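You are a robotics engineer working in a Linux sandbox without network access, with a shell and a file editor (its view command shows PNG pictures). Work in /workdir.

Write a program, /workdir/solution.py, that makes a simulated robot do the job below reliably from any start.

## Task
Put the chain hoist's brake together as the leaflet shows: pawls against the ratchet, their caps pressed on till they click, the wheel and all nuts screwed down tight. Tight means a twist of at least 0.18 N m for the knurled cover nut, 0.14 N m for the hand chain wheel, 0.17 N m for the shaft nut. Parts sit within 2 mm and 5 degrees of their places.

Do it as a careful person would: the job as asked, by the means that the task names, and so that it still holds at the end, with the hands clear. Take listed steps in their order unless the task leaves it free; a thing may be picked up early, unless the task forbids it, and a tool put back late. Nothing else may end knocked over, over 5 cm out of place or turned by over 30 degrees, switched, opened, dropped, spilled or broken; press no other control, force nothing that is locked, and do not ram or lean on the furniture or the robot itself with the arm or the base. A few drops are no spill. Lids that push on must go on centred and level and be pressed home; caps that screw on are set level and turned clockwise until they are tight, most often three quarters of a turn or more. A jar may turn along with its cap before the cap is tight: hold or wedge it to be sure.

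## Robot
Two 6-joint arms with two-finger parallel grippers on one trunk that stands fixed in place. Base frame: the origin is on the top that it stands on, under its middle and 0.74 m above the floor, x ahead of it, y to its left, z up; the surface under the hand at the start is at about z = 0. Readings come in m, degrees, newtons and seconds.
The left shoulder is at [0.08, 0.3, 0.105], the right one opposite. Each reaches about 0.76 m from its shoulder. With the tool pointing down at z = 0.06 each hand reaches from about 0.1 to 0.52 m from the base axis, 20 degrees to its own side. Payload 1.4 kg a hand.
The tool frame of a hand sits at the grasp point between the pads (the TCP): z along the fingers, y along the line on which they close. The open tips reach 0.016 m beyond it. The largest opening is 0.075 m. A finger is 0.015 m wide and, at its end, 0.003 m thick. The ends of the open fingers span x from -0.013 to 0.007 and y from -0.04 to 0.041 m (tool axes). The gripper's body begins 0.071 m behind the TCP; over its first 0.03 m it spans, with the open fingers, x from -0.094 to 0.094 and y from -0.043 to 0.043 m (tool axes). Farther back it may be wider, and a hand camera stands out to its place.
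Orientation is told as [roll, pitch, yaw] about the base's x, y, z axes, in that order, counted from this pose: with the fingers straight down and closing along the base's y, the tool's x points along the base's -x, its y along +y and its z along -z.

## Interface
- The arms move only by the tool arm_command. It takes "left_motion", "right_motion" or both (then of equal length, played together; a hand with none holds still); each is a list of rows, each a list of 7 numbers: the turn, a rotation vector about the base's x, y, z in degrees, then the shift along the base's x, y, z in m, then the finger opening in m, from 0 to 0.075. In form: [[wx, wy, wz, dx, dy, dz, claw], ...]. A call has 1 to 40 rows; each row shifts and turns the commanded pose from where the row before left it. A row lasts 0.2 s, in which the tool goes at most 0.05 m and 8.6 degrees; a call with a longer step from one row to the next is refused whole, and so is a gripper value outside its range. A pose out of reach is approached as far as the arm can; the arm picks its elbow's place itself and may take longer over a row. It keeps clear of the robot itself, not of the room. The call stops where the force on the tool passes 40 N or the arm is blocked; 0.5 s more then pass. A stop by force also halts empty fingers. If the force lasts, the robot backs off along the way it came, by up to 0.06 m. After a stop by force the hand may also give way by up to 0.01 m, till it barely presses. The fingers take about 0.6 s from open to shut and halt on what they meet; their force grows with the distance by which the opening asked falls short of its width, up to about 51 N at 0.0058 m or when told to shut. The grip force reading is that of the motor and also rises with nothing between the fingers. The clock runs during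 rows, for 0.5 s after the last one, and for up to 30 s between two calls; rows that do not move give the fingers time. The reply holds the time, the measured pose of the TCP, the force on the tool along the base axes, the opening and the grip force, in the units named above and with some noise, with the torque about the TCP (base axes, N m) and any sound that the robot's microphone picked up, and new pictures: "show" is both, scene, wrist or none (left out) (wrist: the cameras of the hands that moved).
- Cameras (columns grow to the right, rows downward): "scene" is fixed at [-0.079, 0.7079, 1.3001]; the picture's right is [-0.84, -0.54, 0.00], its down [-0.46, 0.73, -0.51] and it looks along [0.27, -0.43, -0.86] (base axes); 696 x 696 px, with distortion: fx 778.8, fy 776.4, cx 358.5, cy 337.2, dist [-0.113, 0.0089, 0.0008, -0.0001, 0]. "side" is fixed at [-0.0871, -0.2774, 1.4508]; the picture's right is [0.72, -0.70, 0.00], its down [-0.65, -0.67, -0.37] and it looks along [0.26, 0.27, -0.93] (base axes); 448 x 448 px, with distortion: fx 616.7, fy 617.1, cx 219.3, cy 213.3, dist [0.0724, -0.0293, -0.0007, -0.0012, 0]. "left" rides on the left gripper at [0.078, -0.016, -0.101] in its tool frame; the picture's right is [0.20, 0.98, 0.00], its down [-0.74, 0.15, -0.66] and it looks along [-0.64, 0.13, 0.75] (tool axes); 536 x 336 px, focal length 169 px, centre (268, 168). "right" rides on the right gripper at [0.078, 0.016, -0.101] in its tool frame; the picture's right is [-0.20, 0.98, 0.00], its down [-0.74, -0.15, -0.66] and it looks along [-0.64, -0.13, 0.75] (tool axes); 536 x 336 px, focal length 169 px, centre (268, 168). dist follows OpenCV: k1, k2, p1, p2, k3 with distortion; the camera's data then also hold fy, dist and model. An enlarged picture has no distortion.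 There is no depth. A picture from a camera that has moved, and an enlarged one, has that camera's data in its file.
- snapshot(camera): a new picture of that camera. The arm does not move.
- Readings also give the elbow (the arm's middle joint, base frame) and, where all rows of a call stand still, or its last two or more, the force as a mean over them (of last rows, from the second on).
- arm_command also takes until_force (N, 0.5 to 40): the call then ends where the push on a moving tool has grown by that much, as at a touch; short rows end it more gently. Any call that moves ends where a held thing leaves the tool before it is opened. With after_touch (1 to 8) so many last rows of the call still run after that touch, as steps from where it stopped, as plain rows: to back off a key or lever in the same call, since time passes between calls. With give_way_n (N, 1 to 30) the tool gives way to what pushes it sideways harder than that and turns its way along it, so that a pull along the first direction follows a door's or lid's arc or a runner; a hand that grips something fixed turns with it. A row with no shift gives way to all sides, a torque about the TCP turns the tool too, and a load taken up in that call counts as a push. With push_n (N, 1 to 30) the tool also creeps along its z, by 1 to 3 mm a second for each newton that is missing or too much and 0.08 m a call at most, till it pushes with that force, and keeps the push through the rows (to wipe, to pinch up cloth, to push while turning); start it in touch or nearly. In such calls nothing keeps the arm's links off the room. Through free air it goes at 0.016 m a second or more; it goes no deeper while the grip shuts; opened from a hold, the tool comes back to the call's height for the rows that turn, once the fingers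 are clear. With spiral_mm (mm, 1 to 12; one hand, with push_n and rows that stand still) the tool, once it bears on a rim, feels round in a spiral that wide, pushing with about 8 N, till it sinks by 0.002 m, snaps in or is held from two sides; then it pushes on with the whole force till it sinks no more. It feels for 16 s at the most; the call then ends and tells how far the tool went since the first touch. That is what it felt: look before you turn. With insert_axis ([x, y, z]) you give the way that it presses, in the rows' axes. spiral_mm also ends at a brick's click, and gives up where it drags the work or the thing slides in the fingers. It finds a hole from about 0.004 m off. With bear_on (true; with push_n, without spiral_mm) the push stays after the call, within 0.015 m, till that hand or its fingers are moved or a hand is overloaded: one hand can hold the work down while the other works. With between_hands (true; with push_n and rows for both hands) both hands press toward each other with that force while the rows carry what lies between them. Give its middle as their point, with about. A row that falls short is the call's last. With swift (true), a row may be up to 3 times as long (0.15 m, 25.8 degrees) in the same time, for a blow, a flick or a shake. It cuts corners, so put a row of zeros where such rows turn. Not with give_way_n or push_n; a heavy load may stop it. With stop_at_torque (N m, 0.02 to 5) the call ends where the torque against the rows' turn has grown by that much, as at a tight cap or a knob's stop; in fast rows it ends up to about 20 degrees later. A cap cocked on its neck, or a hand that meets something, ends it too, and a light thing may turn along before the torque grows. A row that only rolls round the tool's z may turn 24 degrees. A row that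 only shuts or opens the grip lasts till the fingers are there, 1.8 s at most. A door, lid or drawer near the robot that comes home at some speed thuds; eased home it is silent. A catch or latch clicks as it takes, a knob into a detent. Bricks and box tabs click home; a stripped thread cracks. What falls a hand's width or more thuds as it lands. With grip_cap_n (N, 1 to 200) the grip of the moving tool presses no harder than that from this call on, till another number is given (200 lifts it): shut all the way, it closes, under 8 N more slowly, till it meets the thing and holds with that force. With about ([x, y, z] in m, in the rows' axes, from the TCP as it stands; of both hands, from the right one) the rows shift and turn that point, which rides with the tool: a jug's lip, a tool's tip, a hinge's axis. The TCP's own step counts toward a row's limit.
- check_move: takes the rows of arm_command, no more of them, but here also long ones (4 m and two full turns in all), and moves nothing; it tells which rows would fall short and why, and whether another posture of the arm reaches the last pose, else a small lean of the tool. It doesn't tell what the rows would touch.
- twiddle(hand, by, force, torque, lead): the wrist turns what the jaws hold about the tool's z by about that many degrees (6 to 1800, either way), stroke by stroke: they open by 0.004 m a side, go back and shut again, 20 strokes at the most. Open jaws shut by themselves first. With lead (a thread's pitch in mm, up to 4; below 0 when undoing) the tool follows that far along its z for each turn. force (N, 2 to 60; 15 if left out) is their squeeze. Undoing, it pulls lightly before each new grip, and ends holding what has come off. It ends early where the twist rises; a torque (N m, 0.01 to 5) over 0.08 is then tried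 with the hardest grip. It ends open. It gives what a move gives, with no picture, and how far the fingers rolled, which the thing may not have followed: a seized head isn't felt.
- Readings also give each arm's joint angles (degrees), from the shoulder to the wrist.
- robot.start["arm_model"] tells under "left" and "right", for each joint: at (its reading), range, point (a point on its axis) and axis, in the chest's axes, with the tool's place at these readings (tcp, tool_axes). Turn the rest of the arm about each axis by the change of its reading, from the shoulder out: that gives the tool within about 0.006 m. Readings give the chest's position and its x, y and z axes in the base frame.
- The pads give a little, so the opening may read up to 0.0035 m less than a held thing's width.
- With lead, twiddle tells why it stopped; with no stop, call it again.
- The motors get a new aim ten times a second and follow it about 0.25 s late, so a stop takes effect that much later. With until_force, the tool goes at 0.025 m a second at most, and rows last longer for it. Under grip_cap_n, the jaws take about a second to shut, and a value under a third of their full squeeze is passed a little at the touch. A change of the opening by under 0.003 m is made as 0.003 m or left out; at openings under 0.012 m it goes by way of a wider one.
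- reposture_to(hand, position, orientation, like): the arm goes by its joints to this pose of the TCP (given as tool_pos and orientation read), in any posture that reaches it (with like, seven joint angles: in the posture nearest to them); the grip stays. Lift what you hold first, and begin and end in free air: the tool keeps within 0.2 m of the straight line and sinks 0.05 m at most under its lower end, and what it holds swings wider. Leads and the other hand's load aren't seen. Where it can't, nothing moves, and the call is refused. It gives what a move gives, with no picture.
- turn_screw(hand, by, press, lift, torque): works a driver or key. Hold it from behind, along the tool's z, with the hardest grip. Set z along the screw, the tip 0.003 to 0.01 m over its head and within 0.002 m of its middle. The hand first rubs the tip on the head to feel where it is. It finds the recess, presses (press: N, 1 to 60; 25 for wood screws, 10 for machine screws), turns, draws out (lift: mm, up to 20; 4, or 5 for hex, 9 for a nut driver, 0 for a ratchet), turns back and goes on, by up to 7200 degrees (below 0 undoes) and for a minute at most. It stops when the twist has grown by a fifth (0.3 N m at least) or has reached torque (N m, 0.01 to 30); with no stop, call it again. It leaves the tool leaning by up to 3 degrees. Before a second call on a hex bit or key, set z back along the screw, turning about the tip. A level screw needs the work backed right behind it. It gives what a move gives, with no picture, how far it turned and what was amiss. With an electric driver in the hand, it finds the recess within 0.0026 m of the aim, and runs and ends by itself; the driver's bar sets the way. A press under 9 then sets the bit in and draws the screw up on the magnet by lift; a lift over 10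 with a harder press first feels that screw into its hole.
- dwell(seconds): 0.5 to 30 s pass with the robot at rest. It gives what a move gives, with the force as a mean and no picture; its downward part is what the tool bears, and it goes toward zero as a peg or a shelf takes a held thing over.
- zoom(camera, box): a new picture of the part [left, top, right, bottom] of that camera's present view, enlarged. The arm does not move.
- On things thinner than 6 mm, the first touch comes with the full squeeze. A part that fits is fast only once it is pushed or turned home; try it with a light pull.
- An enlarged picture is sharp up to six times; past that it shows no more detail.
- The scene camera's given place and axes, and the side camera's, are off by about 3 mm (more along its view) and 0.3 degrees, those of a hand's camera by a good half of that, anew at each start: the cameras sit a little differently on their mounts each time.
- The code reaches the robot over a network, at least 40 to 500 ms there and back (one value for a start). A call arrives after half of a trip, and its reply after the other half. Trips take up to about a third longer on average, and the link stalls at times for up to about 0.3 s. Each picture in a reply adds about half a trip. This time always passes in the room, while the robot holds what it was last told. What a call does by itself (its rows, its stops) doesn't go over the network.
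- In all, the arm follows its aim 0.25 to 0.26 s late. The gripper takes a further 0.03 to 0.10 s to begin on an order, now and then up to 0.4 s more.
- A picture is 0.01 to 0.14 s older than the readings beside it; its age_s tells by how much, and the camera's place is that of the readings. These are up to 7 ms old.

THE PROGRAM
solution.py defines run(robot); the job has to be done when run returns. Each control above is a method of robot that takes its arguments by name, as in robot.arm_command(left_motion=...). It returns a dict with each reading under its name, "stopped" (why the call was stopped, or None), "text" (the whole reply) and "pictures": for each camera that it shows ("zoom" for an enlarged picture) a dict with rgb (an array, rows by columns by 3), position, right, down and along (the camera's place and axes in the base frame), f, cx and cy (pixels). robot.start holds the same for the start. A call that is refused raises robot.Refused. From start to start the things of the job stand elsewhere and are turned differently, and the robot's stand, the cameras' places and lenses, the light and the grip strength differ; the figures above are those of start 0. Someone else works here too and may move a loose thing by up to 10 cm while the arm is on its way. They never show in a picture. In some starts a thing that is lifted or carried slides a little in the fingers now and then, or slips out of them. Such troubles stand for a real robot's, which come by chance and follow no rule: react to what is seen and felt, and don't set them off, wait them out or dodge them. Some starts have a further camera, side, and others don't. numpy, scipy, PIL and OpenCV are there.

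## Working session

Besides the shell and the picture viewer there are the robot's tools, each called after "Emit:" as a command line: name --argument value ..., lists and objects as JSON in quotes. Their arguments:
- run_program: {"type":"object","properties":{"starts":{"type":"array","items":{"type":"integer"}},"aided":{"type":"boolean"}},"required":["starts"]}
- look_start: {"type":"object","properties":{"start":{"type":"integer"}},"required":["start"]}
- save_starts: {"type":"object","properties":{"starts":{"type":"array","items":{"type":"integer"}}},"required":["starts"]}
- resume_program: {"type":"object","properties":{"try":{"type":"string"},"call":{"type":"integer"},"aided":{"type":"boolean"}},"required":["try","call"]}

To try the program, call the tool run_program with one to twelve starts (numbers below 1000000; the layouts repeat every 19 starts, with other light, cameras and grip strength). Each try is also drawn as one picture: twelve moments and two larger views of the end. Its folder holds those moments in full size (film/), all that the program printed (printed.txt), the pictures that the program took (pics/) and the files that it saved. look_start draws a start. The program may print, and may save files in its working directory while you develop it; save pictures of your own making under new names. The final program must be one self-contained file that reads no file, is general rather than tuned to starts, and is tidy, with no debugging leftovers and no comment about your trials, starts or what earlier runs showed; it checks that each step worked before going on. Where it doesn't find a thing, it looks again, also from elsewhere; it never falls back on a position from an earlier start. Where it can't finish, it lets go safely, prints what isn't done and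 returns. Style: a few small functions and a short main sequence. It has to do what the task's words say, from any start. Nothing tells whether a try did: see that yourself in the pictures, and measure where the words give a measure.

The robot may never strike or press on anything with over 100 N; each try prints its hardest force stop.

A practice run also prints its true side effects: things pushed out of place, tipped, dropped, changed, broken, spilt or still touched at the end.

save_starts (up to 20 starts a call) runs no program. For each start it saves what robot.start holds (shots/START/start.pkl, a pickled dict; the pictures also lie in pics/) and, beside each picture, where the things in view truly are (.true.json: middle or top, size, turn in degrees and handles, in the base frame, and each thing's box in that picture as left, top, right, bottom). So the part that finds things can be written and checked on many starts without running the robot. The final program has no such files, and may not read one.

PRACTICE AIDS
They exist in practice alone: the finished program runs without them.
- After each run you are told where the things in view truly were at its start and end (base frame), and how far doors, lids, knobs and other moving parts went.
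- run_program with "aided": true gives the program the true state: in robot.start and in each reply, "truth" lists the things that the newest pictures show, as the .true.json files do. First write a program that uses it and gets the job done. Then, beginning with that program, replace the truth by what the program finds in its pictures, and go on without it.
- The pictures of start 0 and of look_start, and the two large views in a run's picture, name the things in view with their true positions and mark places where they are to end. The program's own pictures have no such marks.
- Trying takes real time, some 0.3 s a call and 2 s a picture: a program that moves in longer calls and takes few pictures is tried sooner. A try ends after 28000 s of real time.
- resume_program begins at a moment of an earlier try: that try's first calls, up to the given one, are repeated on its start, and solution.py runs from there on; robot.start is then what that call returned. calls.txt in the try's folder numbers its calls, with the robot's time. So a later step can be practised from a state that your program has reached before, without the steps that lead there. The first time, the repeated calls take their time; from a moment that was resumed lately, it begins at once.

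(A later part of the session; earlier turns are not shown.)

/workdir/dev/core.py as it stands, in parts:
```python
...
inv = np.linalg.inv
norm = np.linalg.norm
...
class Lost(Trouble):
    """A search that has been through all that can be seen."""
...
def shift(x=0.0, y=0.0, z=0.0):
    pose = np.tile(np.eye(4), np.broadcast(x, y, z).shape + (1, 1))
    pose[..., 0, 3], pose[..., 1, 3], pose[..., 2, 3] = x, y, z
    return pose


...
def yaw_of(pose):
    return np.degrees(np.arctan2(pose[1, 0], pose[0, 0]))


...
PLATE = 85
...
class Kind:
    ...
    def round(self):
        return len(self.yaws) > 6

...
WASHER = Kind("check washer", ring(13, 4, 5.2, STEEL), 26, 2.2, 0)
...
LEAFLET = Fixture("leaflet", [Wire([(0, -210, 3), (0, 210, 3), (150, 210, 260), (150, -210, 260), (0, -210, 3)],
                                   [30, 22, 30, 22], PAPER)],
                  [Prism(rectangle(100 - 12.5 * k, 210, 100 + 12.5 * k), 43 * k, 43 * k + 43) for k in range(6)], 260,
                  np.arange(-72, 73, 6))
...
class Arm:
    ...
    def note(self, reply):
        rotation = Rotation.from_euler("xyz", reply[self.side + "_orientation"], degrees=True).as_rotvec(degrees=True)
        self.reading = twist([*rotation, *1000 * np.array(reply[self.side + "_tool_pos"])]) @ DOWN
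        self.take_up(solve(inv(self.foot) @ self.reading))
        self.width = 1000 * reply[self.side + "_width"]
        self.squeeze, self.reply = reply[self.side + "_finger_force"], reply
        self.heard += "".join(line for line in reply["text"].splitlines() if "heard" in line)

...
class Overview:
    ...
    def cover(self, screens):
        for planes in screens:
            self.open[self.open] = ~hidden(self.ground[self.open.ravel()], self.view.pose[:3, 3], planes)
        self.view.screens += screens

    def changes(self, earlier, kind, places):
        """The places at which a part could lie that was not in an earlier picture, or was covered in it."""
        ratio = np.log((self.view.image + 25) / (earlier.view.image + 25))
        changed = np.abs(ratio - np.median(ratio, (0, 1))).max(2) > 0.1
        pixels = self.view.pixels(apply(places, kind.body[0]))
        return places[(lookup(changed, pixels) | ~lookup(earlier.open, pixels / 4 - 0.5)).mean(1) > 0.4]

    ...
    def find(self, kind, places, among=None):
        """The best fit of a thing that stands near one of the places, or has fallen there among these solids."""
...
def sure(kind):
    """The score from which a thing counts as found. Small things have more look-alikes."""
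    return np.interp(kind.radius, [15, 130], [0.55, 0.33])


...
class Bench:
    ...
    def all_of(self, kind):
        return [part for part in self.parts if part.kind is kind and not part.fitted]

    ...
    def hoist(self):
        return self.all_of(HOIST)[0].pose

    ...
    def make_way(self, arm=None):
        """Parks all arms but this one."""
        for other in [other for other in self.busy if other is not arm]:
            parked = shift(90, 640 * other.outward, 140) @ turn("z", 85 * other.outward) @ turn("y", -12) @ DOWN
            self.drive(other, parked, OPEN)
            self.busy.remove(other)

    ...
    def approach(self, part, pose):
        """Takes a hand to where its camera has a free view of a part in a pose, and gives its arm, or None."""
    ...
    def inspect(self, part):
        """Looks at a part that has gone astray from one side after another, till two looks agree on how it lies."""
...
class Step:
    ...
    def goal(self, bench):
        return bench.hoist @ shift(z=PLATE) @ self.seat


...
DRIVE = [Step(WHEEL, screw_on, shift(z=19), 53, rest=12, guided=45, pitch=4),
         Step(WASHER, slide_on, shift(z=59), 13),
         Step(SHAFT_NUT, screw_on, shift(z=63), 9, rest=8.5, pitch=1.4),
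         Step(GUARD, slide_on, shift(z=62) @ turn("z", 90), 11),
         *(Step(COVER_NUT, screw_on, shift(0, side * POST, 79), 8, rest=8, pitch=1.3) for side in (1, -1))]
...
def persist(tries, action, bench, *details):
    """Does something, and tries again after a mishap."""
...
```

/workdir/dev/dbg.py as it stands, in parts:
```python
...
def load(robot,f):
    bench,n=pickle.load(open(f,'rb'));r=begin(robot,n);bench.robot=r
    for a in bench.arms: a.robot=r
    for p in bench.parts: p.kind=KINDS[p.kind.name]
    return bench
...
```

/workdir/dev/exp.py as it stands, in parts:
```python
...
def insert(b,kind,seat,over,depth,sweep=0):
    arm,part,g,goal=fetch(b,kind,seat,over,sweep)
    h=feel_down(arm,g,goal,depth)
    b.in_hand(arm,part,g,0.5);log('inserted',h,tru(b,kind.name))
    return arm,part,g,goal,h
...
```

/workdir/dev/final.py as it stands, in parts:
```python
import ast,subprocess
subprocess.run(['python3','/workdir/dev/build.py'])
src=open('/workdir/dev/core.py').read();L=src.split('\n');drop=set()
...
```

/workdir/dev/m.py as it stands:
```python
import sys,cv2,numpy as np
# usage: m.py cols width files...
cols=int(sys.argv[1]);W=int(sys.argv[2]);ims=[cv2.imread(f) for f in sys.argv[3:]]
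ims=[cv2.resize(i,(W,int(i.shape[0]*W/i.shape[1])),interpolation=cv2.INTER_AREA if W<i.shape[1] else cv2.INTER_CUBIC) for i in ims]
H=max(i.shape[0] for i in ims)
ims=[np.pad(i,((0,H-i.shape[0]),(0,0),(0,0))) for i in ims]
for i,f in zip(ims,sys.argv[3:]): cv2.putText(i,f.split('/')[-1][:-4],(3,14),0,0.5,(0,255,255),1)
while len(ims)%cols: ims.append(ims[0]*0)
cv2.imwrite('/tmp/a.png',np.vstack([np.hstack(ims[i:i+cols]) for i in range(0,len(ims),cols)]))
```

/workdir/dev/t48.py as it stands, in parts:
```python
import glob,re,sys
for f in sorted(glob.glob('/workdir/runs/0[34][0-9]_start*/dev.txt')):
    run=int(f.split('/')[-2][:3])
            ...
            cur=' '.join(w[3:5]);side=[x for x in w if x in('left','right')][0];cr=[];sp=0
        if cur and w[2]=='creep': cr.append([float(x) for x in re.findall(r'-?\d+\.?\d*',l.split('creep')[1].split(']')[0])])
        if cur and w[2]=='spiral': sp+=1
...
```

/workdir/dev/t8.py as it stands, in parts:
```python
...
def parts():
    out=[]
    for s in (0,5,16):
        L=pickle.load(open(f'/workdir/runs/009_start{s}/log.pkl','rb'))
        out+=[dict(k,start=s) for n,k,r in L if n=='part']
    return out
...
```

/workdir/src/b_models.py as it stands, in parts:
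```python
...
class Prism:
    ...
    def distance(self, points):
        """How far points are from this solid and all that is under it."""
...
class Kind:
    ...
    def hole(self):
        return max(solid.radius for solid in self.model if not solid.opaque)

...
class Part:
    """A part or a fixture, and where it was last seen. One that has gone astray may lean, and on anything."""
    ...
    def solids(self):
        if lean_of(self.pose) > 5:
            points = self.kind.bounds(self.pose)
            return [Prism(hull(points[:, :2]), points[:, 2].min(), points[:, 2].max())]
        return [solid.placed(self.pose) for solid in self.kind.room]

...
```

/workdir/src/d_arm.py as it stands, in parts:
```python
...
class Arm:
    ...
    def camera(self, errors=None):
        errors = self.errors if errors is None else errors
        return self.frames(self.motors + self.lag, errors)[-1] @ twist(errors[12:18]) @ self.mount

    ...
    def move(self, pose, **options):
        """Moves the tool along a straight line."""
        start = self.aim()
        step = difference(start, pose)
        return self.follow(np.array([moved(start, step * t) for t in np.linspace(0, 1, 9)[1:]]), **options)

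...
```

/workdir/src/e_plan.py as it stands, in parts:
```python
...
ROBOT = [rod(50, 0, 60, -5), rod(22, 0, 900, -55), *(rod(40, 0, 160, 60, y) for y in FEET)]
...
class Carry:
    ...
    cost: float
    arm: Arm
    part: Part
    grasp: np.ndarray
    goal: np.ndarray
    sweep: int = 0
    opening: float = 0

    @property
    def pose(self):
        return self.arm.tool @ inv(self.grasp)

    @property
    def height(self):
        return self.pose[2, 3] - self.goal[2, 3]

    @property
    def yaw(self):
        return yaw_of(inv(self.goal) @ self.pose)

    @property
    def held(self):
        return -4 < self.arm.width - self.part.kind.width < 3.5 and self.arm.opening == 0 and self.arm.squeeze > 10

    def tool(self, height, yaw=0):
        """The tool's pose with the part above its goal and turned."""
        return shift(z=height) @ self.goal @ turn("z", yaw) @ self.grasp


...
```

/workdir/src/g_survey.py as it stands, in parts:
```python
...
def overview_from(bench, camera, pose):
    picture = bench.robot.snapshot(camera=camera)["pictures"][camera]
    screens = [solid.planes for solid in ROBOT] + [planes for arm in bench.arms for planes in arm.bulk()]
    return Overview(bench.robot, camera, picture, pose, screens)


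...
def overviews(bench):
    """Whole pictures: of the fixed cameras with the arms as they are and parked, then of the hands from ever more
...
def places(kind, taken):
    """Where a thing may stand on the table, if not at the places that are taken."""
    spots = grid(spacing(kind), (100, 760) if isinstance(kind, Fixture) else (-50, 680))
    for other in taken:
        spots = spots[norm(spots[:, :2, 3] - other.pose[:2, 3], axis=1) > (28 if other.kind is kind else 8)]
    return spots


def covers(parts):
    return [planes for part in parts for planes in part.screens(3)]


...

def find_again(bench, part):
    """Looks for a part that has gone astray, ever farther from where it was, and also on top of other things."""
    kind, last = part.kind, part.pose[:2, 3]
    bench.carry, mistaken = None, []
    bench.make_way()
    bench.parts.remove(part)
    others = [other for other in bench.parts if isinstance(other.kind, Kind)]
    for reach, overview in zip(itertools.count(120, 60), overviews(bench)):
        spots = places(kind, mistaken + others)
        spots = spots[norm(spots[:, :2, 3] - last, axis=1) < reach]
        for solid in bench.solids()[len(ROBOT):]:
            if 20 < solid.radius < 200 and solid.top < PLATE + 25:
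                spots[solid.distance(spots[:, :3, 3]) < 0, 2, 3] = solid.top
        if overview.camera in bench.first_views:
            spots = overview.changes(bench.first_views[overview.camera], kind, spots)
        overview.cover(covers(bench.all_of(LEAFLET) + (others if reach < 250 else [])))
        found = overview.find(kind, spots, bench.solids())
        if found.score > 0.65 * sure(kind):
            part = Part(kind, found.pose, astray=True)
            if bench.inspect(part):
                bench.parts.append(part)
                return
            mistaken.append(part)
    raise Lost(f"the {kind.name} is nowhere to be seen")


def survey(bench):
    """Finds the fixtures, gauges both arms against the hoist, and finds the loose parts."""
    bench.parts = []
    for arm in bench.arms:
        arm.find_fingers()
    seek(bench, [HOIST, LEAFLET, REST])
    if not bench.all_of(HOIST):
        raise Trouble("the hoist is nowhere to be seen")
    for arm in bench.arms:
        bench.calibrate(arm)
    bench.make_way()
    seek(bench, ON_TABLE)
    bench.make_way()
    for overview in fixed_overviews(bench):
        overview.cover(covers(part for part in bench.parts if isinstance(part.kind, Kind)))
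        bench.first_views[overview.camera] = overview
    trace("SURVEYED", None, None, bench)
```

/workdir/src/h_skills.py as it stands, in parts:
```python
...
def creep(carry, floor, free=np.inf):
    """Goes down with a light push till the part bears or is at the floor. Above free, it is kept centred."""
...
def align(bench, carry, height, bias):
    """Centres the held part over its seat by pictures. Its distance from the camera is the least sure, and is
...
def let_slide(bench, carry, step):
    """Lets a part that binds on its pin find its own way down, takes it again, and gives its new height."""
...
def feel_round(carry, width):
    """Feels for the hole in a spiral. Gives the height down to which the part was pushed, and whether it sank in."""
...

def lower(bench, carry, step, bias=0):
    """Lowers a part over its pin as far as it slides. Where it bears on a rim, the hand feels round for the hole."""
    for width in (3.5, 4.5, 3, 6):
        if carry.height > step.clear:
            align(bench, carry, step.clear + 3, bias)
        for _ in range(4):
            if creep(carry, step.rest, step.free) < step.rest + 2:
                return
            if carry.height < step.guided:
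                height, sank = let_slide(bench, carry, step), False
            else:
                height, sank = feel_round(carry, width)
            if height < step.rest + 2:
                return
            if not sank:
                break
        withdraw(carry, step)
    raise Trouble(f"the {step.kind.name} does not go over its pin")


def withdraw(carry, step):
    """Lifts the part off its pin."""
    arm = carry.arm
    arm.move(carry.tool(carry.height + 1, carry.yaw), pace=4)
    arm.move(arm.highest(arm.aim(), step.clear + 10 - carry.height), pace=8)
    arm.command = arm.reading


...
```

```bash
cd /workdir; awk '/FETCH check/{f=1} f' runs/044_start197/dev.txt | grep -v " exact " | sed -E 's/ +/ /g' | awk '!($3=="found" && $4<0.3)' | cut -c1-200 | head -70
```

```text
651 945.5 FETCH check washer right 1.9 tilt 25 sweep 0
653 949.4 sight right 0.89 [0.03 0.02 0.07 1.08 0.88 0.31] [170.01 60.82 21.31]
657 952.6 sight right 0.9 [ 0.04 0.04 -0.04 -0.06 -1.1 0. ] [169. 61.16 21. ]
661 956.8 grip right w 22.8 None
663 958.0 held right 0.86 [ 0.39 -0.69 0. -1.46 -0.17 0.92] [168.38 62.22 48.23]
665 961.2 TROUBLE the right arm was stopped on its way: stopped in row 7 (right hand): the held thing left the tool; the commanded pose is now the measured one check washer [([0.317, -0.035, 0.002], 1
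676 968.8 found 0.59 [-50.84 -3.5 0.46 -2.66 1.36 8.31] [352.34 -49.64 31.31] check washer scene
678 979.2 inspect left 0.31 [81.33 34.41 14.21 0.64 4.16 -0.41] [353.07 -47.31 27.87] 45.08
684 979.2 found 0.39 [ 0.01 0.02 0.4 -6.36 9.75 0.93] [360.64 -8.25 0.93] check washer side
686 984.6 inspect left 0.59 [ 32.46 -0.18 -0.74 -10.98 -11.64 8.65] [349.75 -19.97 9.59] 32.47
688 987.9 inspect left 0.3 [-42.25 8.45 -3.82 6.17 5.73 -9.34] [355.98 -10.16 4.77] 13.37
691 990.8 found 0.82 [-0.54 -0.4 1.22 1.61 0.89 1.18] [323.61 -29.11 1.18] check washer left
693 994.4 inspect left 0.82 [ 0.32 0.21 -1.25 -3.25 2.85 0.86] [320.3 -26.31 1.98] 0.29
696 1007.4 inspect right 0.48 [ 0.29 0.29 -0.28 1.01 1.46 -1.69] [321.31 -24.86 0.29] 0.12
698 1015.1 FETCH check washer left 4.3 tilt 40 sweep 0
700 1021.4 sight left 0.86 [-0.9 -0.53 -0.33 0.47 -1.49 2.05] [321.78 -26.35 2.34]
704 1025.1 sight left 0.83 [ 0.38 -0.11 -0.02 -1.42 -0.22 -0.47] [320.36 -26.57 1.87]
710 1032.1 grip left w 22.8 None
712 1033.2 held left 0.89 [ 0.22 0.53 0. -0.16 -0.79 0.89] [319.85 -27.09 28.98]
714 1037.8 held left 0.86 [-0.08 0.07 0. 0.01 -0.43 -0.13] [ 364.8 -142.92 168.12]
723 1045.3 gauge left 0.6 [-0.29 -0.26 -0.12 -1.65 -1.43 0.11] [ 365.33 -141.6 120.11]
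726 1047.5 gauge left 0.59 [-0.03 -0.18 0.04 -0.43 -0.06 0.13] [ 366.55 -140.23 120.13]
726 1047.5 aligned [ 0.39 -0.18 0.02 -0.23 0.46 15.39] left w 22.8 None
727 1049.2 creep [-0.74 -0.57 13.5 ] [2.6, -5.1, 3.8]
728 1050.1 creep [-0.91 -1.12 13.16] [2.9, -4.8, 5.3]
729 1067.5 spiral [-7.48 0.19 0.01 -0.79 -3.34 10.21] left w 22.8 None
730 1068.3 relaxed [-8.14 0.33 -0.18 -1.48 -5.35 13. ] left w 22.8 stopped in row 1 (left hand): the force on the tool changed by as much
733 1070.2 held left 0.86 [ 8.34 -0.89 -0.01 0.1 -0.39 -0.34] [ 365.84 -139.03 165.54]
742 1078.0 gauge left 0.58 [ 0.07 -0.28 0.08 -0.31 0.71 0.39] [ 366.67 -139.46 120.39]
745 1080.2 gauge left 0.57 [ 0.11 -0.1 -0.08 -0.01 0.12 -0.47] [ 366.97 -140.05 119.53]
745 1080.2 aligned [-0.12 -0.21 0.23 0.11 -0.22 16.37] left w 22.8 None
746 1081.7 creep [-0.37 0.27 13.68] [2.4, -3.5, 2.2]
747 1082.7 creep [-0.37 -1.91 13.2 ] [0.4, -1.2, 1.3]
748 1097.4 spiral [ -9.56 -0.42 -0.19 0.99 -17.95 0.96] left w 22.8 stopped in row 3 (left hand): it sank and bears again, or is held from
752 1101.2 gauge left 0.59 [ 0.04 -0.17 -0.13 -1.21 -0.67 -0.78] [ 365.77 -140.84 119.22]
753 1101.2 sight left 0.39 [-0.41 -0.38 0.09 -0.23 0.07 -2.39] [ 366.75 -140.22 141.61]
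753 1101.2 SEAT 0.39 [-0.41 -0.38 -0.21 -0.23 0.07 -2.39]
756 1114.1 gauge right 0.65 [-0.08 -0.15 -0.1 0.74 -0.88 0.48] [ 367.72 -141.04 120.48]
757 1114.1 sight right 0.4 [-0.16 -0.46 0.76 -0.22 0.14 -3.36] [ 366.72 -140.15 140.64]
757 1114.1 SEAT 0.40 [-0.16 -0.46 0.47 -0.22 0.15 -3.36]
758 1114.1 TROUBLE the check washer does not sit right check washer [([0.373, -0.17, 0.138], 131.0, 42, [0.126, 0.151])]
764 1119.8 gauge right 0.65 [ 0.13 -0.2 -0.04 -1.07 1.27 -0.75] [ 365.91 -138.9 119.25]
765 1119.8 sight right 0.38 [-4.34 -3.93 1.57 -2.55 1.19 -3.44] [ 364.18 -140.41 140.56]
765 1119.8 SEAT 0.38 [-4.35 -3.92 1.27 -2.54 1.2 -3.44]
767 1122.9 gauge right 0.68 [-0.11 0.26 0.04 -0.64 0.01 -0.33] [ 366.35 -140.16 119.67]
768 1122.9 sight right 0.32 [ 1.08 4.41 -1.71 0.62 -0.28 1.05] [ 367.66 -140.1 151.55]
768 1122.9 SEAT 0.32 [ 1.09 4.4 -2. 0.62 -0.28 7.55]
775 1128.0 found 0.34 [-0.05 -0.06 0.05 -1.76 -1.46 -0.14] [ 437.24 -136.46 69.86] check washer side
776 1128.0 found 0.3 [ 4.25 16.01 1.71 -2.52 2.91 -0.07] [ 436.48 -117.09 22.93] check washer side
781 1137.1 found 0.34 [ 1.47 34.79 0.3 -0.21 -1.34 -6.51] [507.79 -7.34 -6.51] check washer left
787 1141.8 found 0.44 [12.24 22.05 2.2 -2.05 -1.56 2.79] [ 583.95 -271.56 2.79] check washer left
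788 1141.8 found 0.49 [14.4 18.38 -4.07 -2.27 -1.31 3.36] [ 487.73 -151.31 71.36] check washer left
789 1141.8 found 0.6 [ 2.79 38.01 -0.32 1.22 1.11 0.6 ] [500.22 -97.89 0.6 ] check washer left
792 1153.0 inspect right 0.15 [ -2.8 -38.01 -0.31 5.34 4.24 -6.67] [500.41 -93.29 -7.76] 0.21
794 1153.0 found 0.42 [ 0.01 -0.03 0.47 0.82 -2.88 -0.3 ] [ 163.82 -287.88 -0.3 ] check washer scene
800 1160.7 inspect right 0.15 [ 0.51 4.67 -1.92 -0.55 -2.68 -0.77] [ 163.29 -290.57 -1.07] 4.67
809 1167.4 found 0.33 [-24.71 26.75 -0.2 0.07 -0.11 -2.62] [ 442.07 -159.11 20.38] check washer right
811 1167.4 found 0.39 [16.71 34. -0.77 -0.19 1.6 0.56] [ 570.81 -127.4 0.56] check washer right
812 1167.4 found 0.38 [-11.25 38.4 -1.36 -1.33 6.11 1.72] [ 446.67 -122.89 1.72] check washer right
813 1167.4 found 0.64 [-2.45 39.64 -2.22 1.64 -6.96 2.75] [455.64 -96.96 2.75] check washer right
815 1173.9 inspect right 0.22 [ 4.06 -42.87 -0.16 21.39 20.16 15.16] [482.21 -77.5 -0.26] 3.37
822 1177.6 found 0.5 [ 1.57 41.08 -1.2 -5.09 4.83 -3.6 ] [514.91 193.83 -3.6 ] check washer right
825 1188.5 inspect left 0.05 [ -1.54 -41.11 1.13 17.07 18.38 4.85] [531.49 211.87 -10.83] 0.03
842 1198.6 found 0.61 [14.34 20.43 -0.7 1.76 0.65 -1.13] [ 476.76 -317.35 -1.13] check washer left
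845 1211.0 inspect right 0.09 [-14.47 -20.12 1.12 1.05 -4.1 -5.36] [ 475.68 -319.97 -7.34] 0.25
851 1219.8 found 0.57 [13.9 24.68 -0.28 -1.18 -0.16 -1.89] [ 434.82 -333.16 -1.89] check washer left
854 1230.3 inspect right 0.1 [-13.35 -25.34 -2.36 -7.45 -11.94 -6.66] [ 424.63 -343.54 -7.44] 0.34
859 1237.4 found 0.3 [-2.01 14.19 -0.17 -0.39 0.27 -1.69] [510.61 162.27 -1.69] check washer left
862 1237.4 found 0.32 [ 0.02 -0.16 2.53 -3.44 0.96 0.37] [153.56 534.96 0.37] check washer left
879 1254.9 found 0.47 [-28.47 2.25 -0.73 1.18 0.79 13.67] [ 5.18 351.79 13.67] check washer right
```

```bash
cd /workdir; cat > dev/t49.py <<'E'
import glob,re,sys,pickle,os
sys.path.insert(0,'/workdir/dev')
import core,numpy as np
from core import *
rows=[]
for f in sorted(glob.glob('/workdir/runs/0[34][0-9]_start*/dev.txt')):
    d=os.path.dirname(f);run=int(d.split('/')[-1][:3])
    if run<int(sys.argv[1]): continue
    L=open(f).read().split('\n');cur=None;g=None
    for i,l in enumerate(L):
        w=l.split()
        if len(w)<3: continue
        if w[2] in('FETCH','REGRIP'): cur=' '.join(w[3:5]);tilt=w[w.index('tilt')+1]
        if w[2]=='gauge': g=w[0]
        if w[2]=='spiral':
            v=[float(x) for x in re.findall(r'-?\d+\.?\d*',l.split('spiral')[1].split(']')[0])]
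            try: m=pickle.load(open(f'{d}/tr/{int(g):04d}_gauge.pkl','rb'))[5]
            except Exception as e: m=np.zeros(6)
            nxt=L[i+1].split()[2]
            rows.append((np.hypot(*v[:2]),d.split('/')[-1],cur[:9],tilt,m.round().astype(int).tolist(),v,'sank' if 'sank' in l else l.split('] ')[-1][:40],nxt))
print(len(rows))
for r in sorted(rows,reverse=True)[:45]: print('%.1f'%r[0],*r[1:])
E
OMP_NUM_THREADS=1 python3 dev/t49.py 40 | cut -c1-190
```

```text
109
15.5 043_start148 check was 25 [-34, -16, 123, 14, -17, -1] [8.41, 13.04, -1.08, 4.81, -1.1, 0.55] left w 22.9 None TROUBLE
11.3 044_start192 wheel gua 45 [49, 40, 43, 61, 29, 30] [-8.87, -7.03, -0.41, -0.96, 1.8, -1.68] right w 53.6 None relaxed
10.7 043_start147 brake hub 40 [-60, 37, 46, 55, 13, 15] [10.48, -2.29, -1.18, -0.03, -1.94, -3.36] left w 20.6 None TROUBLE
9.8 041_start10 wheel gua 40 [58, 34, 50, 56, -9, -13] [-0.79, 9.79, 0.64, 1.02, -3.13, -3.2] right w 53.6 None TROUBLE
9.6 044_start197 check was 40 [-57, 22, 76, 29, -3, 1] [-9.56, -0.42, -0.19, 0.99, -17.95, 0.96] sank gauge
8.4 044_start199 pawl left 20 [-23, 13, 89, 58, -8, -27] [6.02, -5.87, 3.39, -1.4, -1.24, -1.98] left w 16.2 None relaxed
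7.5 043_start150 brake hub 25 [-40, 10, 82, 60, 1, -2] [5.85, -4.72, -0.8, 0.56, 0.07, 41.35] sank creep
7.5 044_start197 check was 40 [-57, 32, 56, 47, -2, 0] [-7.48, 0.19, 0.01, -0.79, -3.34, 10.21] left w 22.8 None relaxed
6.2 041_start6 check was 25 [-40, 7, 87, 56, -1, 3] [1.92, -5.9, -0.66, -0.74, -1.19, 0.48] sank gauge
6.0 041_start14 ratchet r 25 [26, 3, 102, 54, -6, -24] [-0.53, -6.02, -5.33, -0.4, -0.69, 0.99] right w 56.7 None gauge
6.0 043_start148 check was 25 [-34, -16, 123, 14, -17, -1] [4.4, 4.1, -1.02, 0.65, -0.52, 4.82] sank creep
5.9 044_start199 check was 25 [-26, -2, 95, 59, -3, -5] [3.08, 5.02, -0.2, 1.11, 0.53, 13.39] left w 22.9 None relaxed
5.9 043_start151 brake hub 30 [-18, -10, 101, 56, 0, 0] [-1.58, 5.65, 1.13, -1.13, 1.68, 56.86] left w 20.6 None held
5.8 043_start150 brake hub 25 [-40, 10, 82, 60, 1, -2] [4.75, -3.4, -0.22, -0.09, -0.76, 48.87] sank creep
5.4 044_start201 check was 25 [-39, 9, 85, 58, -1, 2] [-1.57, -5.13, -1.33, -1.1, -1.0, 6.96] sank creep
4.9 044_start195 check was 25 [-40, 11, 81, 61, -1, 2] [2.87, -3.97, -0.48, 2.01, 0.32, 12.51] left w 22.9 None relaxed
4.9 040_start8 brake hub 30 [34, 1, 92, 56, -2, -5] [4.7, -1.38, 0.34, 0.14, 0.55, 0.03] sank gauge
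4.7 043_start145 ratchet r 25 [-38, 15, 76, 66, -6, -9] [4.0, -2.51, -1.05, -0.44, 1.81, -2.13] left w 56.2 None gauge
4.7 040_start13 check was 25 [-52, 12, 79, 61, -1, 0] [2.84, -3.77, -0.19, 1.15, -1.06, 11.09] left w 24.4 None held
4.7 041_start12 brake hub 25 [-39, 13, 77, 66, -1, 1] [-0.04, -4.69, -0.04, 1.38, -0.96, 55.99] left w 20.9 None held
4.6 044_start197 friction  30 [28, -3, 99, 57, -5, -10] [1.05, 4.47, 0.18, -1.83, 1.35, 1.92] right w 49.2 None relaxed
4.5 043_start150 brake hub 25 [-40, 14, 75, 66, 1, -2] [4.15, -1.73, -0.27, 1.85, 0.54, 56.52] left w 20.7 None held
4.5 043_start151 friction  25 [-16, -10, 104, 55, -3, 0] [-0.46, 4.43, -0.68, 4.92, -2.72, 1.12] left w 49.2 None gauge
4.4 041_start6 check was 25 [-39, 11, 81, 61, -1, 2] [2.48, -3.64, 0.12, 1.93, 0.74, 12.4] left w 22.8 None held
4.4 040_start13 friction  25 [-52, 11, 81, 59, 0, 0] [4.33, -0.55, 0.45, 0.89, -1.63, 0.17] left w 49.6 None gauge
4.2 044_start201 check was 25 [-38, 12, 80, 63, -2, 2] [2.49, -3.37, -0.42, 1.47, 0.04, 12.94] left w 22.8 None relaxed
4.2 043_start147 check was 25 [24, 2, 93, 63, 1, -9] [0.77, 4.1, -0.75, -0.74, 1.22, 14.11] right w 22.8 None held
4.2 041_start12 pawl left 25 [-41, 8, 95, 58, -13, -28] [2.87, -3.01, -0.37, 0.86, 0.1, 0.13] sank held
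3.9 043_start150 pawl righ 30 [41, 46, 39, 80, 27, 62] [-1.05, -3.71, -0.03, 1.98, 0.81, 5.6] right w 15.2 None held
3.8 040_start8 ratchet r 30 [-52, 39, 41, 69, -8, -15] [-3.43, -1.62, -0.33, 0.28, -1.77, -0.66] sank gauge
3.7 043_start143 friction  25 [-28, 1, 92, 60, -4, -3] [2.64, 2.58, 1.22, 0.56, -0.38, 1.77] left w 49.6 None gauge
3.7 044_start199 bronze bu 25 [-27, 0, 93, 60, -1, -4] [2.7, 2.51, 0.04, 0.57, 1.11, -1.41] left w 29.3 None relaxed
3.6 043_start141 ratchet r 30 [-52, 39, 41, 69, -8, -15] [3.25, -1.63, -0.25, 1.84, 0.76, -2.59] left w 56.5 None gauge
3.4 043_start147 pawl righ 25 [17, 26, 71, 86, 28, 86] [0.77, -3.31, 0.17, 0.19, 0.1, -0.03] sank held
3.3 041_start15 brake hub 25 [-41, 9, 81, 60, -3, 1] [2.61, 2.1, 0.2, 0.8, -0.26, -2.74] left w 21.1 None gauge
2.8 040_start13 pawl left 25 [-56, 5, 97, 51, -9, -19] [1.35, -2.47, -0.55, 1.45, -1.28, 6.76] left w 15.2 None held
2.8 043_start145 pawl left 20 [-35, 25, 73, 62, -6, -13] [-2.79, -0.25, 0.89, -2.48, -0.17, 6.19] left w 16.4 None held
2.8 043_start141 brake hub 35 [-56, 29, 57, 57, 9, 14] [1.19, -2.5, 0.28, 0.59, 0.04, -4.23] left w 20.6 None gauge
2.8 043_start151 brake hub 30 [-17, -15, 108, 49, -1, 0] [-1.85, 2.05, 1.22, -0.91, -1.0, -3.44] left w 20.6 None gauge
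2.7 040_start3 pawl righ 30 [57, 27, 71, 63, 23, 39] [1.17, 2.48, -0.1, -1.35, -0.16, -2.6] right w 15.2 None held
2.7 043_start148 friction  25 [-40, 9, 82, 59, -4, 1] [1.38, 2.35, 0.29, 0.32, 0.43, -0.43] left w 49.1 None gauge
2.7 044_start201 brake hub 25 [-39, 14, 75, 66, 0, 2] [2.27, 1.49, 1.01, -1.32, 0.11, -2.33] left w 20.4 None relaxed
2.7 044_start192 pawl left 25 [-27, -4, 107, 59, -17, -53] [2.53, -0.91, -0.25, 2.27, -0.9, 7.6] left w 15.1 None relaxed
2.7 044_start197 pawl righ 25 [18, 24, 73, 83, 25, 85] [0.79, -2.56, 0.02, -0.15, -0.24, 0.66] sank held
2.6 044_start203 pawl righ 25 [41, 28, 68, 73, 25, 64] [-1.13, -2.36, -0.1, 0.69, 2.39, 6.54] right w 15.1 None relaxed
```

```bash
cd /workdir; cp -r src /tmp/src_044; ls runs/044_start197/ck*; ls dev/*.py | tr '\n' ' '; sed -n 745,760p runs/044_start197/calls.txt | cut -c1-120; python3 dev/m.py 2 600 runs/044_start197/tr/0758_TROUBLE_w.jpg runs/044_start197/tr/0758_TROUBLE_s.jpg 2>&1 || ls runs/044_start197/tr | grep TROU
```

```text
runs/044_start197/ck_0.pkl
runs/044_start197/ck_1.pkl
runs/044_start197/ck_2.pkl
runs/044_start197/ck_3.pkl
runs/044_start197/ck_4.pkl
runs/044_start197/ck_5.pkl
runs/044_start197/ck_6.pkl
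runs/044_start197/ck_7.pkl
runs/044_start197/ck_8.pkl
runs/044_start197/ck_9.pkl
runs/044_start197/ck_SURVEYED.pkl
dev/ba.py dev/ba2.py dev/build.py dev/cal.py dev/core.py dev/dbg.py dev/dev_scan.py dev/driver.py dev/driver_aided.py dev/exp.py dev/final.py dev/h19.py dev/inject.py dev/kin.py dev/kin0.py dev/m.py dev/rep.py dev/slips.py dev/sub.py dev/sv.py dev/t1.py dev/t10.py dev/t11.py dev/t12.py dev/t13.py dev/t14.py dev/t15.py dev/t16.py dev/t17.py dev/t18.py dev/t19.py dev/t2.py dev/t20.py dev/t21.py dev/t22.py dev/t23.py dev/t24.py dev/t25.py dev/t26.py dev/t27.py dev/t3.py dev/t30.py dev/t31.py dev/t32.py dev/t4.py dev/t40.py dev/t41.py dev/t42.py dev/t43.py dev/t44.py dev/t45.py dev/t46.py dev/t47.py dev/t48.py dev/t49.py dev/t5.py dev/t6.py dev/t7.py dev/t8.py dev/t9.py dev/util.py dev/vis.py 745 1080.3 s zoom
746 1081.7 s arm_command
747 1082.7 s arm_command
748 1097.4 s arm_command
749 1098.8 s arm_command
750 1099.8 s arm_command
751 1101.2 s arm_command
752 1101.2 s zoom
753 1101.7 s zoom
754 1109.2 s arm_command
755 1114.1 s arm_command
756 1114.2 s zoom
757 1114.6 s zoom
758 1114.9 s snapshot
759 1115.0 s zoom
760 1115.1 s zoom
[ WARN:0@0.010] global loadsave.cpp:275 findDecoder imread_('runs/044_start197/tr/0758_TROUBLE_s.jpg'): can't open/read file: check file path/integrity
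Traceback (most recent call last):
  File "/workdir/dev/m.py", line 4, in <module>
    ims=[cv2.resize(i,(W,int(i.shape[0]*W/i.shape[1])),interpolation=cv2.INTER_AREA if W<i.shape[1] else cv2.INTER_CUBIC) for i in ims]
                             ^^^^^^^
AttributeError: 'NoneType' object has no attribute 'shape'
0069_TROUBLE_w.jpg
0071_TROUBLE_s.jpg
0325_TROUBLE_w.jpg
0327_TROUBLE_s.jpg
0414_TROUBLE_w.jpg
0416_TROUBLE_s.jpg
0665_TROUBLE_w.jpg
0667_TROUBLE_s.jpg
0758_TROUBLE_w.jpg
0760_TROUBLE_s.jpg
0917_TROUBLE_s.jpg
1072_TROUBLE_s.jpg
```

View /tmp/a.png

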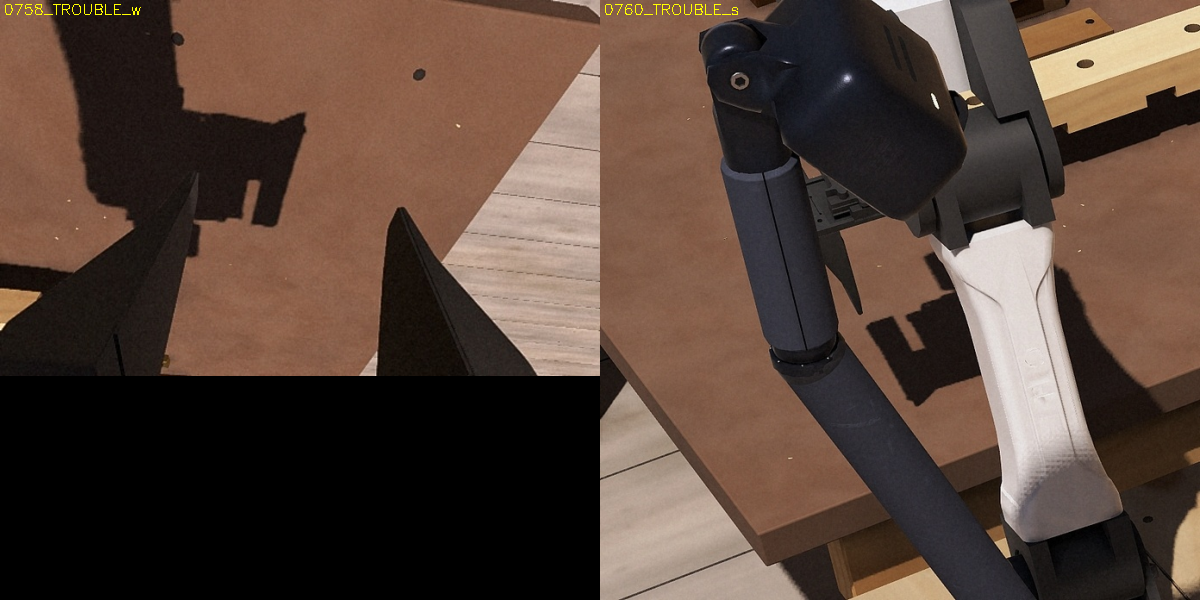

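```bash
cd /workdir; python3 dev/m.py 2 600 runs/044_start197/tr/0758_TROUBLE_w.jpg runs/044_start197/tr/0760_TROUBLE_s.jpg
```

```text
(no output)
```

View /tmp/a.png

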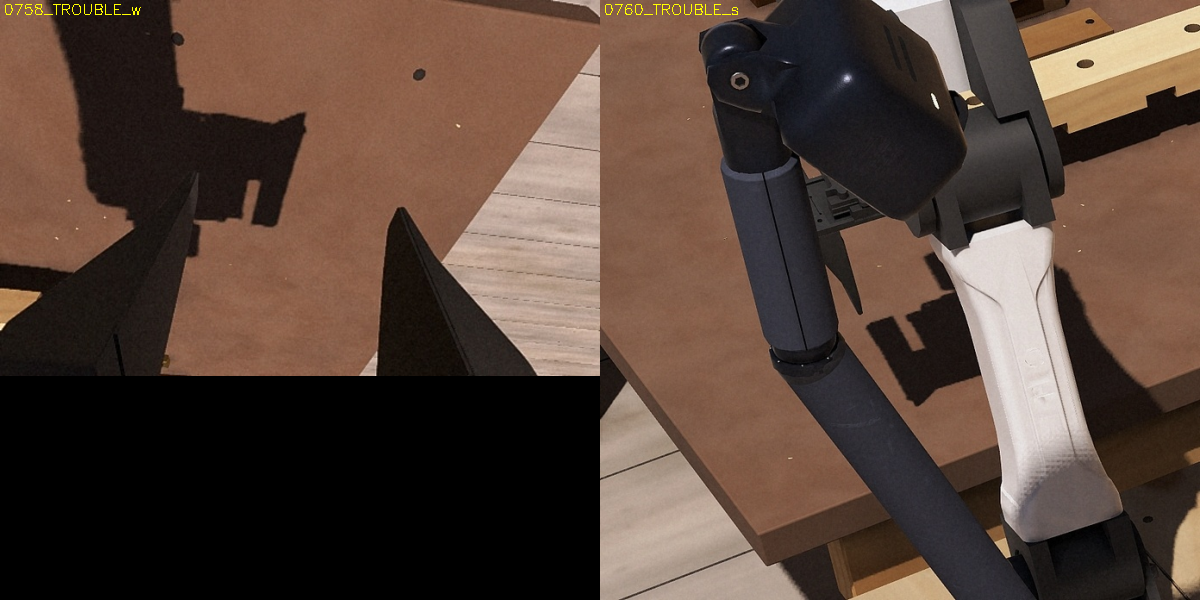

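```bash
cd /workdir; python3 dev/m.py 2 640 runs/044_start197/tr/0752_gauge.jpg runs/044_start197/tr/0753_sight.jpg runs/044_start197/tr/0756_gauge.jpg runs/044_start197/tr/0757_sight.jpg
```

```text
(no output)
```

View /tmp/a.png

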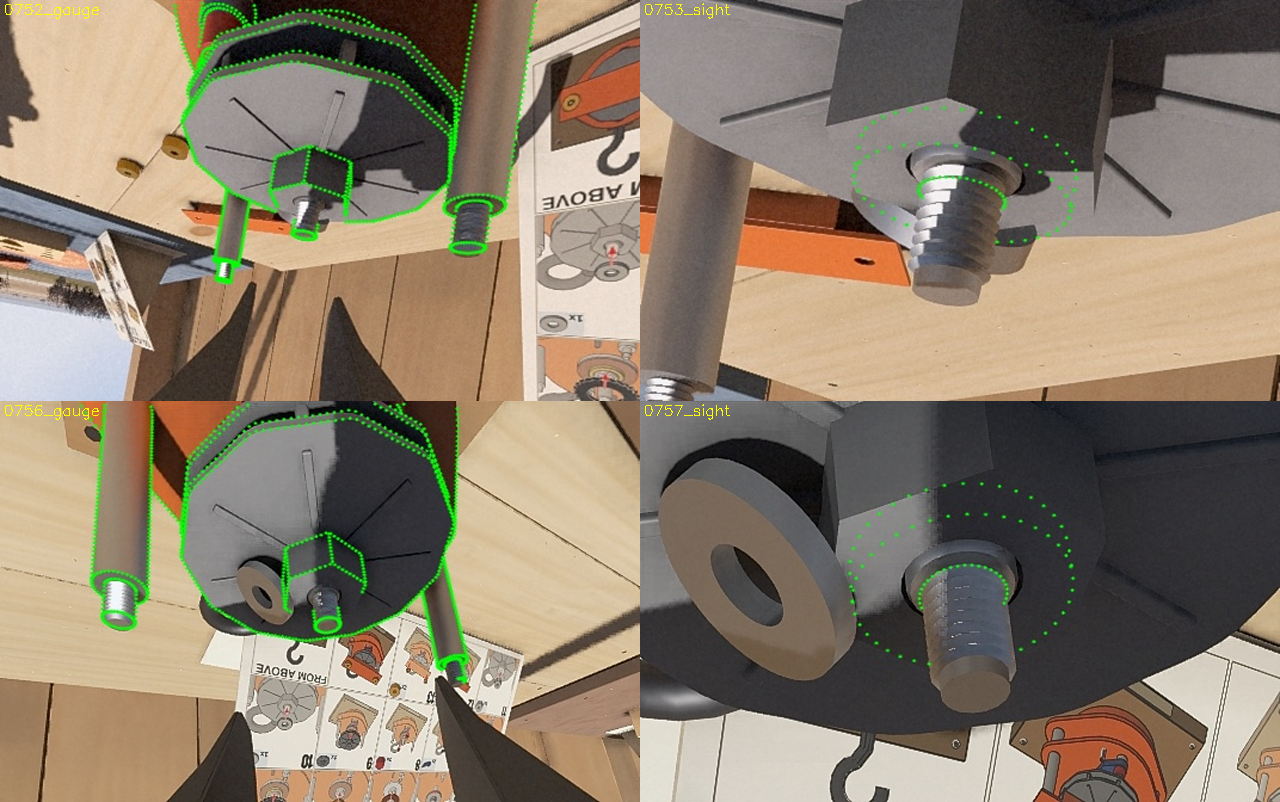

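```bash
cd /workdir; cat > /tmp/e3.py <<'E'
import sys; sys.path.insert(0,'/workdir/dev'); from sub import sub
sub('e_plan.py','''    @property
    def yaw(self):
        return yaw_of(inv(self.goal) @ self.pose)
''','''    @property
    def centred(self):
        return norm(self.pose[:2, 3] - self.goal[:2, 3]) < 8

    @property
    def yaw(self):
        return yaw_of(inv(self.goal) @ self.pose)
''')
sub('h_skills.py','''def lower(bench, carry, step, bias=0):
    """Lowers a part over its pin as far as it slides. Where it bears on a rim, the hand feels round for the hole."""
    for width in (3.5, 4.5, 3, 6):
        if carry.height > step.clear:
            align(bench, carry, step.clear + 3, bias)
        for _ in range(4):
            if creep(carry, step.rest, step.free) < step.rest + 2:
                return
            if carry.height < step.guided:
                height, sank = let_slide(bench, carry, step), False
            else:
                height, sank = feel_round(carry, width)
            if height < step.rest + 2:
                return
            if not sank:
                break
        withdraw(carry, step)
''','''def sink(bench, carry, step, width):
    """Takes a part down as far as it goes, and gives that height. On a rim, the hand feels round for the hole."""
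    for _ in range(4):
        height, sank = creep(carry, step.rest, step.free), False
        if height > max(step.rest + 2, step.guided):
            height, sank = feel_round(carry, width)
        elif height > step.rest + 2:
            height = let_slide(bench, carry, step)
        if height < step.rest + 2 or not (sank and carry.centred):
            break
    return height


def lower(bench, carry, step, bias=0):
    """Lowers a part over its pin to where it comes to rest."""
    for width in (3.5, 4.5, 3, 6):
        if carry.height > step.clear:
            align(bench, carry, step.clear + 3, bias)
        if sink(bench, carry, step, width) < step.rest + 2 and carry.centred:
            return
        withdraw(carry, step)
''','''    """Lifts the part off its pin."""
    arm = carry.arm
    arm.move(carry.tool(carry.height + 1, carry.yaw), pace=4)
''','''    """Lifts the part off its pin, or from beside it."""
    arm = carry.arm
    if carry.centred:
        arm.move(carry.tool(carry.height + 1, carry.yaw), pace=4)
''')
s=open('/workdir/src/g_survey.py').read()
a=s.index('def find_again');b=s.index('def survey')
s=s[:a]+'''def on_top(bench, spots):
    """Places on the table, each raised onto what stands there."""
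    for solid in bench.solids()[len(ROBOT):]:
        if 20 < solid.radius < 200:
            spots[solid.distance(spots[:, :3, 3]) < 0, 2, 3] = solid.top
    return spots


def searches(bench, part, others):
    """Whole pictures in which to seek a part, each with how far from its last place. One that was over the hoist is
    first sought from close by, and only the wider searches take in what lies on the other parts."""
    place = on_top(bench, shift(*part.pose[:2, 3])[None])[0]
    for _ in range(2 if place[2, 3] > PLATE - 1 else 0):
        if arm := bench.approach(part, place):
            yield overview_from(bench, arm.side, arm.camera()), 50
    bench.make_way()
    for overview, reach in zip(overviews(bench), itertools.count(120, 60)):
        overview.cover(covers(bench.all_of(LEAFLET) + (others if reach < 250 else [])))
        yield overview, reach


def find_again(bench, part):
    """Looks for a part that has gone astray, ever farther from where it was."""
    bench.parts.remove(part)
    bench.carry, kind, mistaken = None, part.kind, []
    others = [other for other in bench.parts if isinstance(other.kind, Kind)]
    for overview, reach in searches(bench, part, others):
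        spots = places(kind, mistaken + others)
        spots = on_top(bench, spots[norm(spots[:, :2, 3] - part.pose[:2, 3], axis=1) < reach])
        if overview.camera in bench.first_views:
            spots = overview.changes(bench.first_views[overview.camera], kind, spots)
        found = overview.find(kind, spots, bench.solids())
        if found.score > 0.65 * sure(kind):
            suspect = Part(kind, found.pose, astray=True)
            if bench.inspect(suspect):
                bench.parts.append(suspect)
                return
            mistaken.append(suspect)
    raise Lost(f"the {kind.name} is nowhere to be seen")


'''+s[b:]
open('/workdir/src/g_survey.py','w').write(s)
E
python3 /tmp/e3.py; python3 dev/build.py; cat dev/inject.py
```

```text
"""dev only: makes parts slip at a random way after the grip"""
import numpy as np, dbg
class Slippery:
    def __init__(s,robot,chance,seed=0,only=None,ways=(15,260)):
        s.r=robot;s.start=robot.start;s.Refused=robot.Refused;s.chance=chance;s.rg=np.random.default_rng(seed);s.left=None;s.w=0;s.ways=ways;s.armed=False
    def __getattr__(s,n): return getattr(s.r,n)
    def arm(s):
        s.left=s.rg.uniform(*s.ways) if s.rg.random()<s.chance else None
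    def arm_command(s,**k):
        side='left' if 'left_motion' in k else 'right';key=side+'_motion';m=np.array(k[key],float)
        if m[-1,6]>0: s.left=None
        if s.left is not None and len(k)==1:
            d=np.cumsum(np.linalg.norm(m[:,3:6],axis=1))*1000
            if d[-1]>s.left:
                i=int(np.argmax(d>s.left));m=m[:i+2];m[i:,6]=min(.075,s.w+0.005);s.left=None
                s.r.arm_command(**{key:m.tolist()});r=dict(s.r.arm_command(**{key:[[0]*7]}));r['stopped']='the held thing left the tool (injected)'
                dbg.log('INJECTED',r[side+'_tool_pos']);return r
            s.left-=d[-1]
        r=s.r.arm_command(**k);s.w=r[side+'_width'];return r
def install(robot,chance,seed=0,only=None,**k):
    import core
    spy=dbg.begin(robot);sl=Slippery(spy,chance,seed,**k);t=core.trace
    def trace(what,*a):
        if what in ('DONE','SURVEYED'): sl.fresh=True
        if what.startswith(('FETCH','RELAY')) and sl.fresh: sl.fresh=False;sl.armed=only is None or any(what[6:].startswith(o+' left') or what[6:].startswith(o+' right') for o in only)
        if what=='grip' and sl.armed: sl.armed=False;sl.arm()
        t(what,*a)
    core.trace=trace
    return sl
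```

```bash
cd /workdir; cat > /tmp/e4.py <<'E'
import sys; sys.path.insert(0,'/workdir/dev'); from sub import sub
sub('g_survey.py','''            yield overview_from(bench, arm.side, arm.camera()), 50
    bench.make_way()
''','''            yield overview_from(bench, arm.side, arm.camera()), 50
''','''    bench.parts.remove(part)
    bench.carry, kind, mistaken = None, part.kind, []
''','''    bench.carry, kind, mistaken = None, part.kind, []
    bench.make_way()
    bench.parts.remove(part)
''')
E
python3 /tmp/e4.py; python3 dev/build.py
cat > solution.py <<'E'
import sys; sys.path.insert(0,'/workdir/dev')
import dbg, core, numpy as np
from core import *
def run(robot):
    b=dbg.load(robot,'/workdir/runs/044_start197/ck_9.pkl')
    for a in b.arms:
        a.note(robot.start);a.command=a.reading;a.opening=a.width
    b.busy=[b.arms[1]];b.carry=None
    w=b.all_of(WASHER)[0];w.pose=b.hoist@shift(z=PLATE+59)
    step=DRIVE[1];b.step=step
    try:
        find_again(b,w)
        persist(5,fit_part,b,step)
    except Trouble as t: print('end',t)
E
```

```text
(no output)
```

Emit:
resume_program --try "044_start197" --call 758 --aided true

```text
start 197: the program ran to its end; ended at 1359 s after 143 calls; force stops 0; side effects: none; picture: runs/045_start197/film.png
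truly, at the start (base frame, m): brake hub middle [0.174, 0.207, 0.03], turned -94.0 degrees; friction disc middle [0.264, 0.204, 0.023], turned -94.0 degrees; friction disc middle [0.258, 0.118, 0.023], turned -94.0 degrees; bronze bush middle [0.169, 0.127, 0.024], turned -94.0 degrees; ratchet ring middle [0.252, 0.029, 0.024], turned -94.0 degrees; check washer middle [0.164, 0.052, 0.023], turned -94.0 degrees; pawl middle [0.266, -0.306, 0.004], turned -73.0 degrees; pawl middle [0.356, -0.318, 0.004], turned -59.0 degrees; wheel guard middle [0.518, -0.543, 0.009], turned -135.0 degrees; pawl cap middle [0.235, -0.369, 0.006], turned -98.0 degrees; knurled cover nut middle [0.347, -0.536, 0.007], turned 175.0 degrees; pawl cap middle [0.288, -0.584, 0.006], turned -31.0 degrees; knurled cover nut middle [0.373, -0.427, 0.007], turned 75.0 degrees; hand chain wheel middle [0.515, -0.339, 0.02], turned 79.0 degrees; shaft nut middle [0.154, -0.302, 0.006], turned 66.0 degrees; brake parts rest middle [0.213, 0.119, 0.011], turned -94.0 degrees
truly, at the end (base frame, m): brake hub middle [0.36, -0.15, 0.094], turned -137.0 degrees; friction disc middle [0.36, -0.15, 0.102], turned -146.0 degrees; friction disc middle [0.36, -0.149, 0.093], turned -146.0 degrees; bronze bush middle [0.36, -0.149, 0.097], turned -138.0 degrees; ratchet ring middle [0.36, -0.148, 0.097], turned -151.0 degrees; check washer middle [0.373, -0.17, 0.138], turned 131.0 degrees; pawl middle [0.322, -0.157, 0.097], turned -89.0 degrees; pawl middle [0.399, -0.143, 0.097], turned 91.0 degrees; wheel guard middle [0.518, -0.543, 0.009], turned -135.0 degrees; pawl cap middle [0.313, -0.15, 0.107], turned -3.0 degrees; knurled cover nut middle [0.347, -0.536, 0.007], turned 175.0 degrees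; pawl cap middle [0.407, -0.15, 0.107], turned 43.0 degrees; knurled cover nut middle [0.373, -0.427, 0.007], turned 75.0 degrees; hand chain wheel middle [0.36, -0.15, 0.123], turned 167.0 degrees; shaft nut middle [0.154, -0.302, 0.006], turned 66.0 degrees; packing block middle [0.24, 0.915, 0.018], turned -90.0 degrees
end the check washer is nowhere to be seen
```

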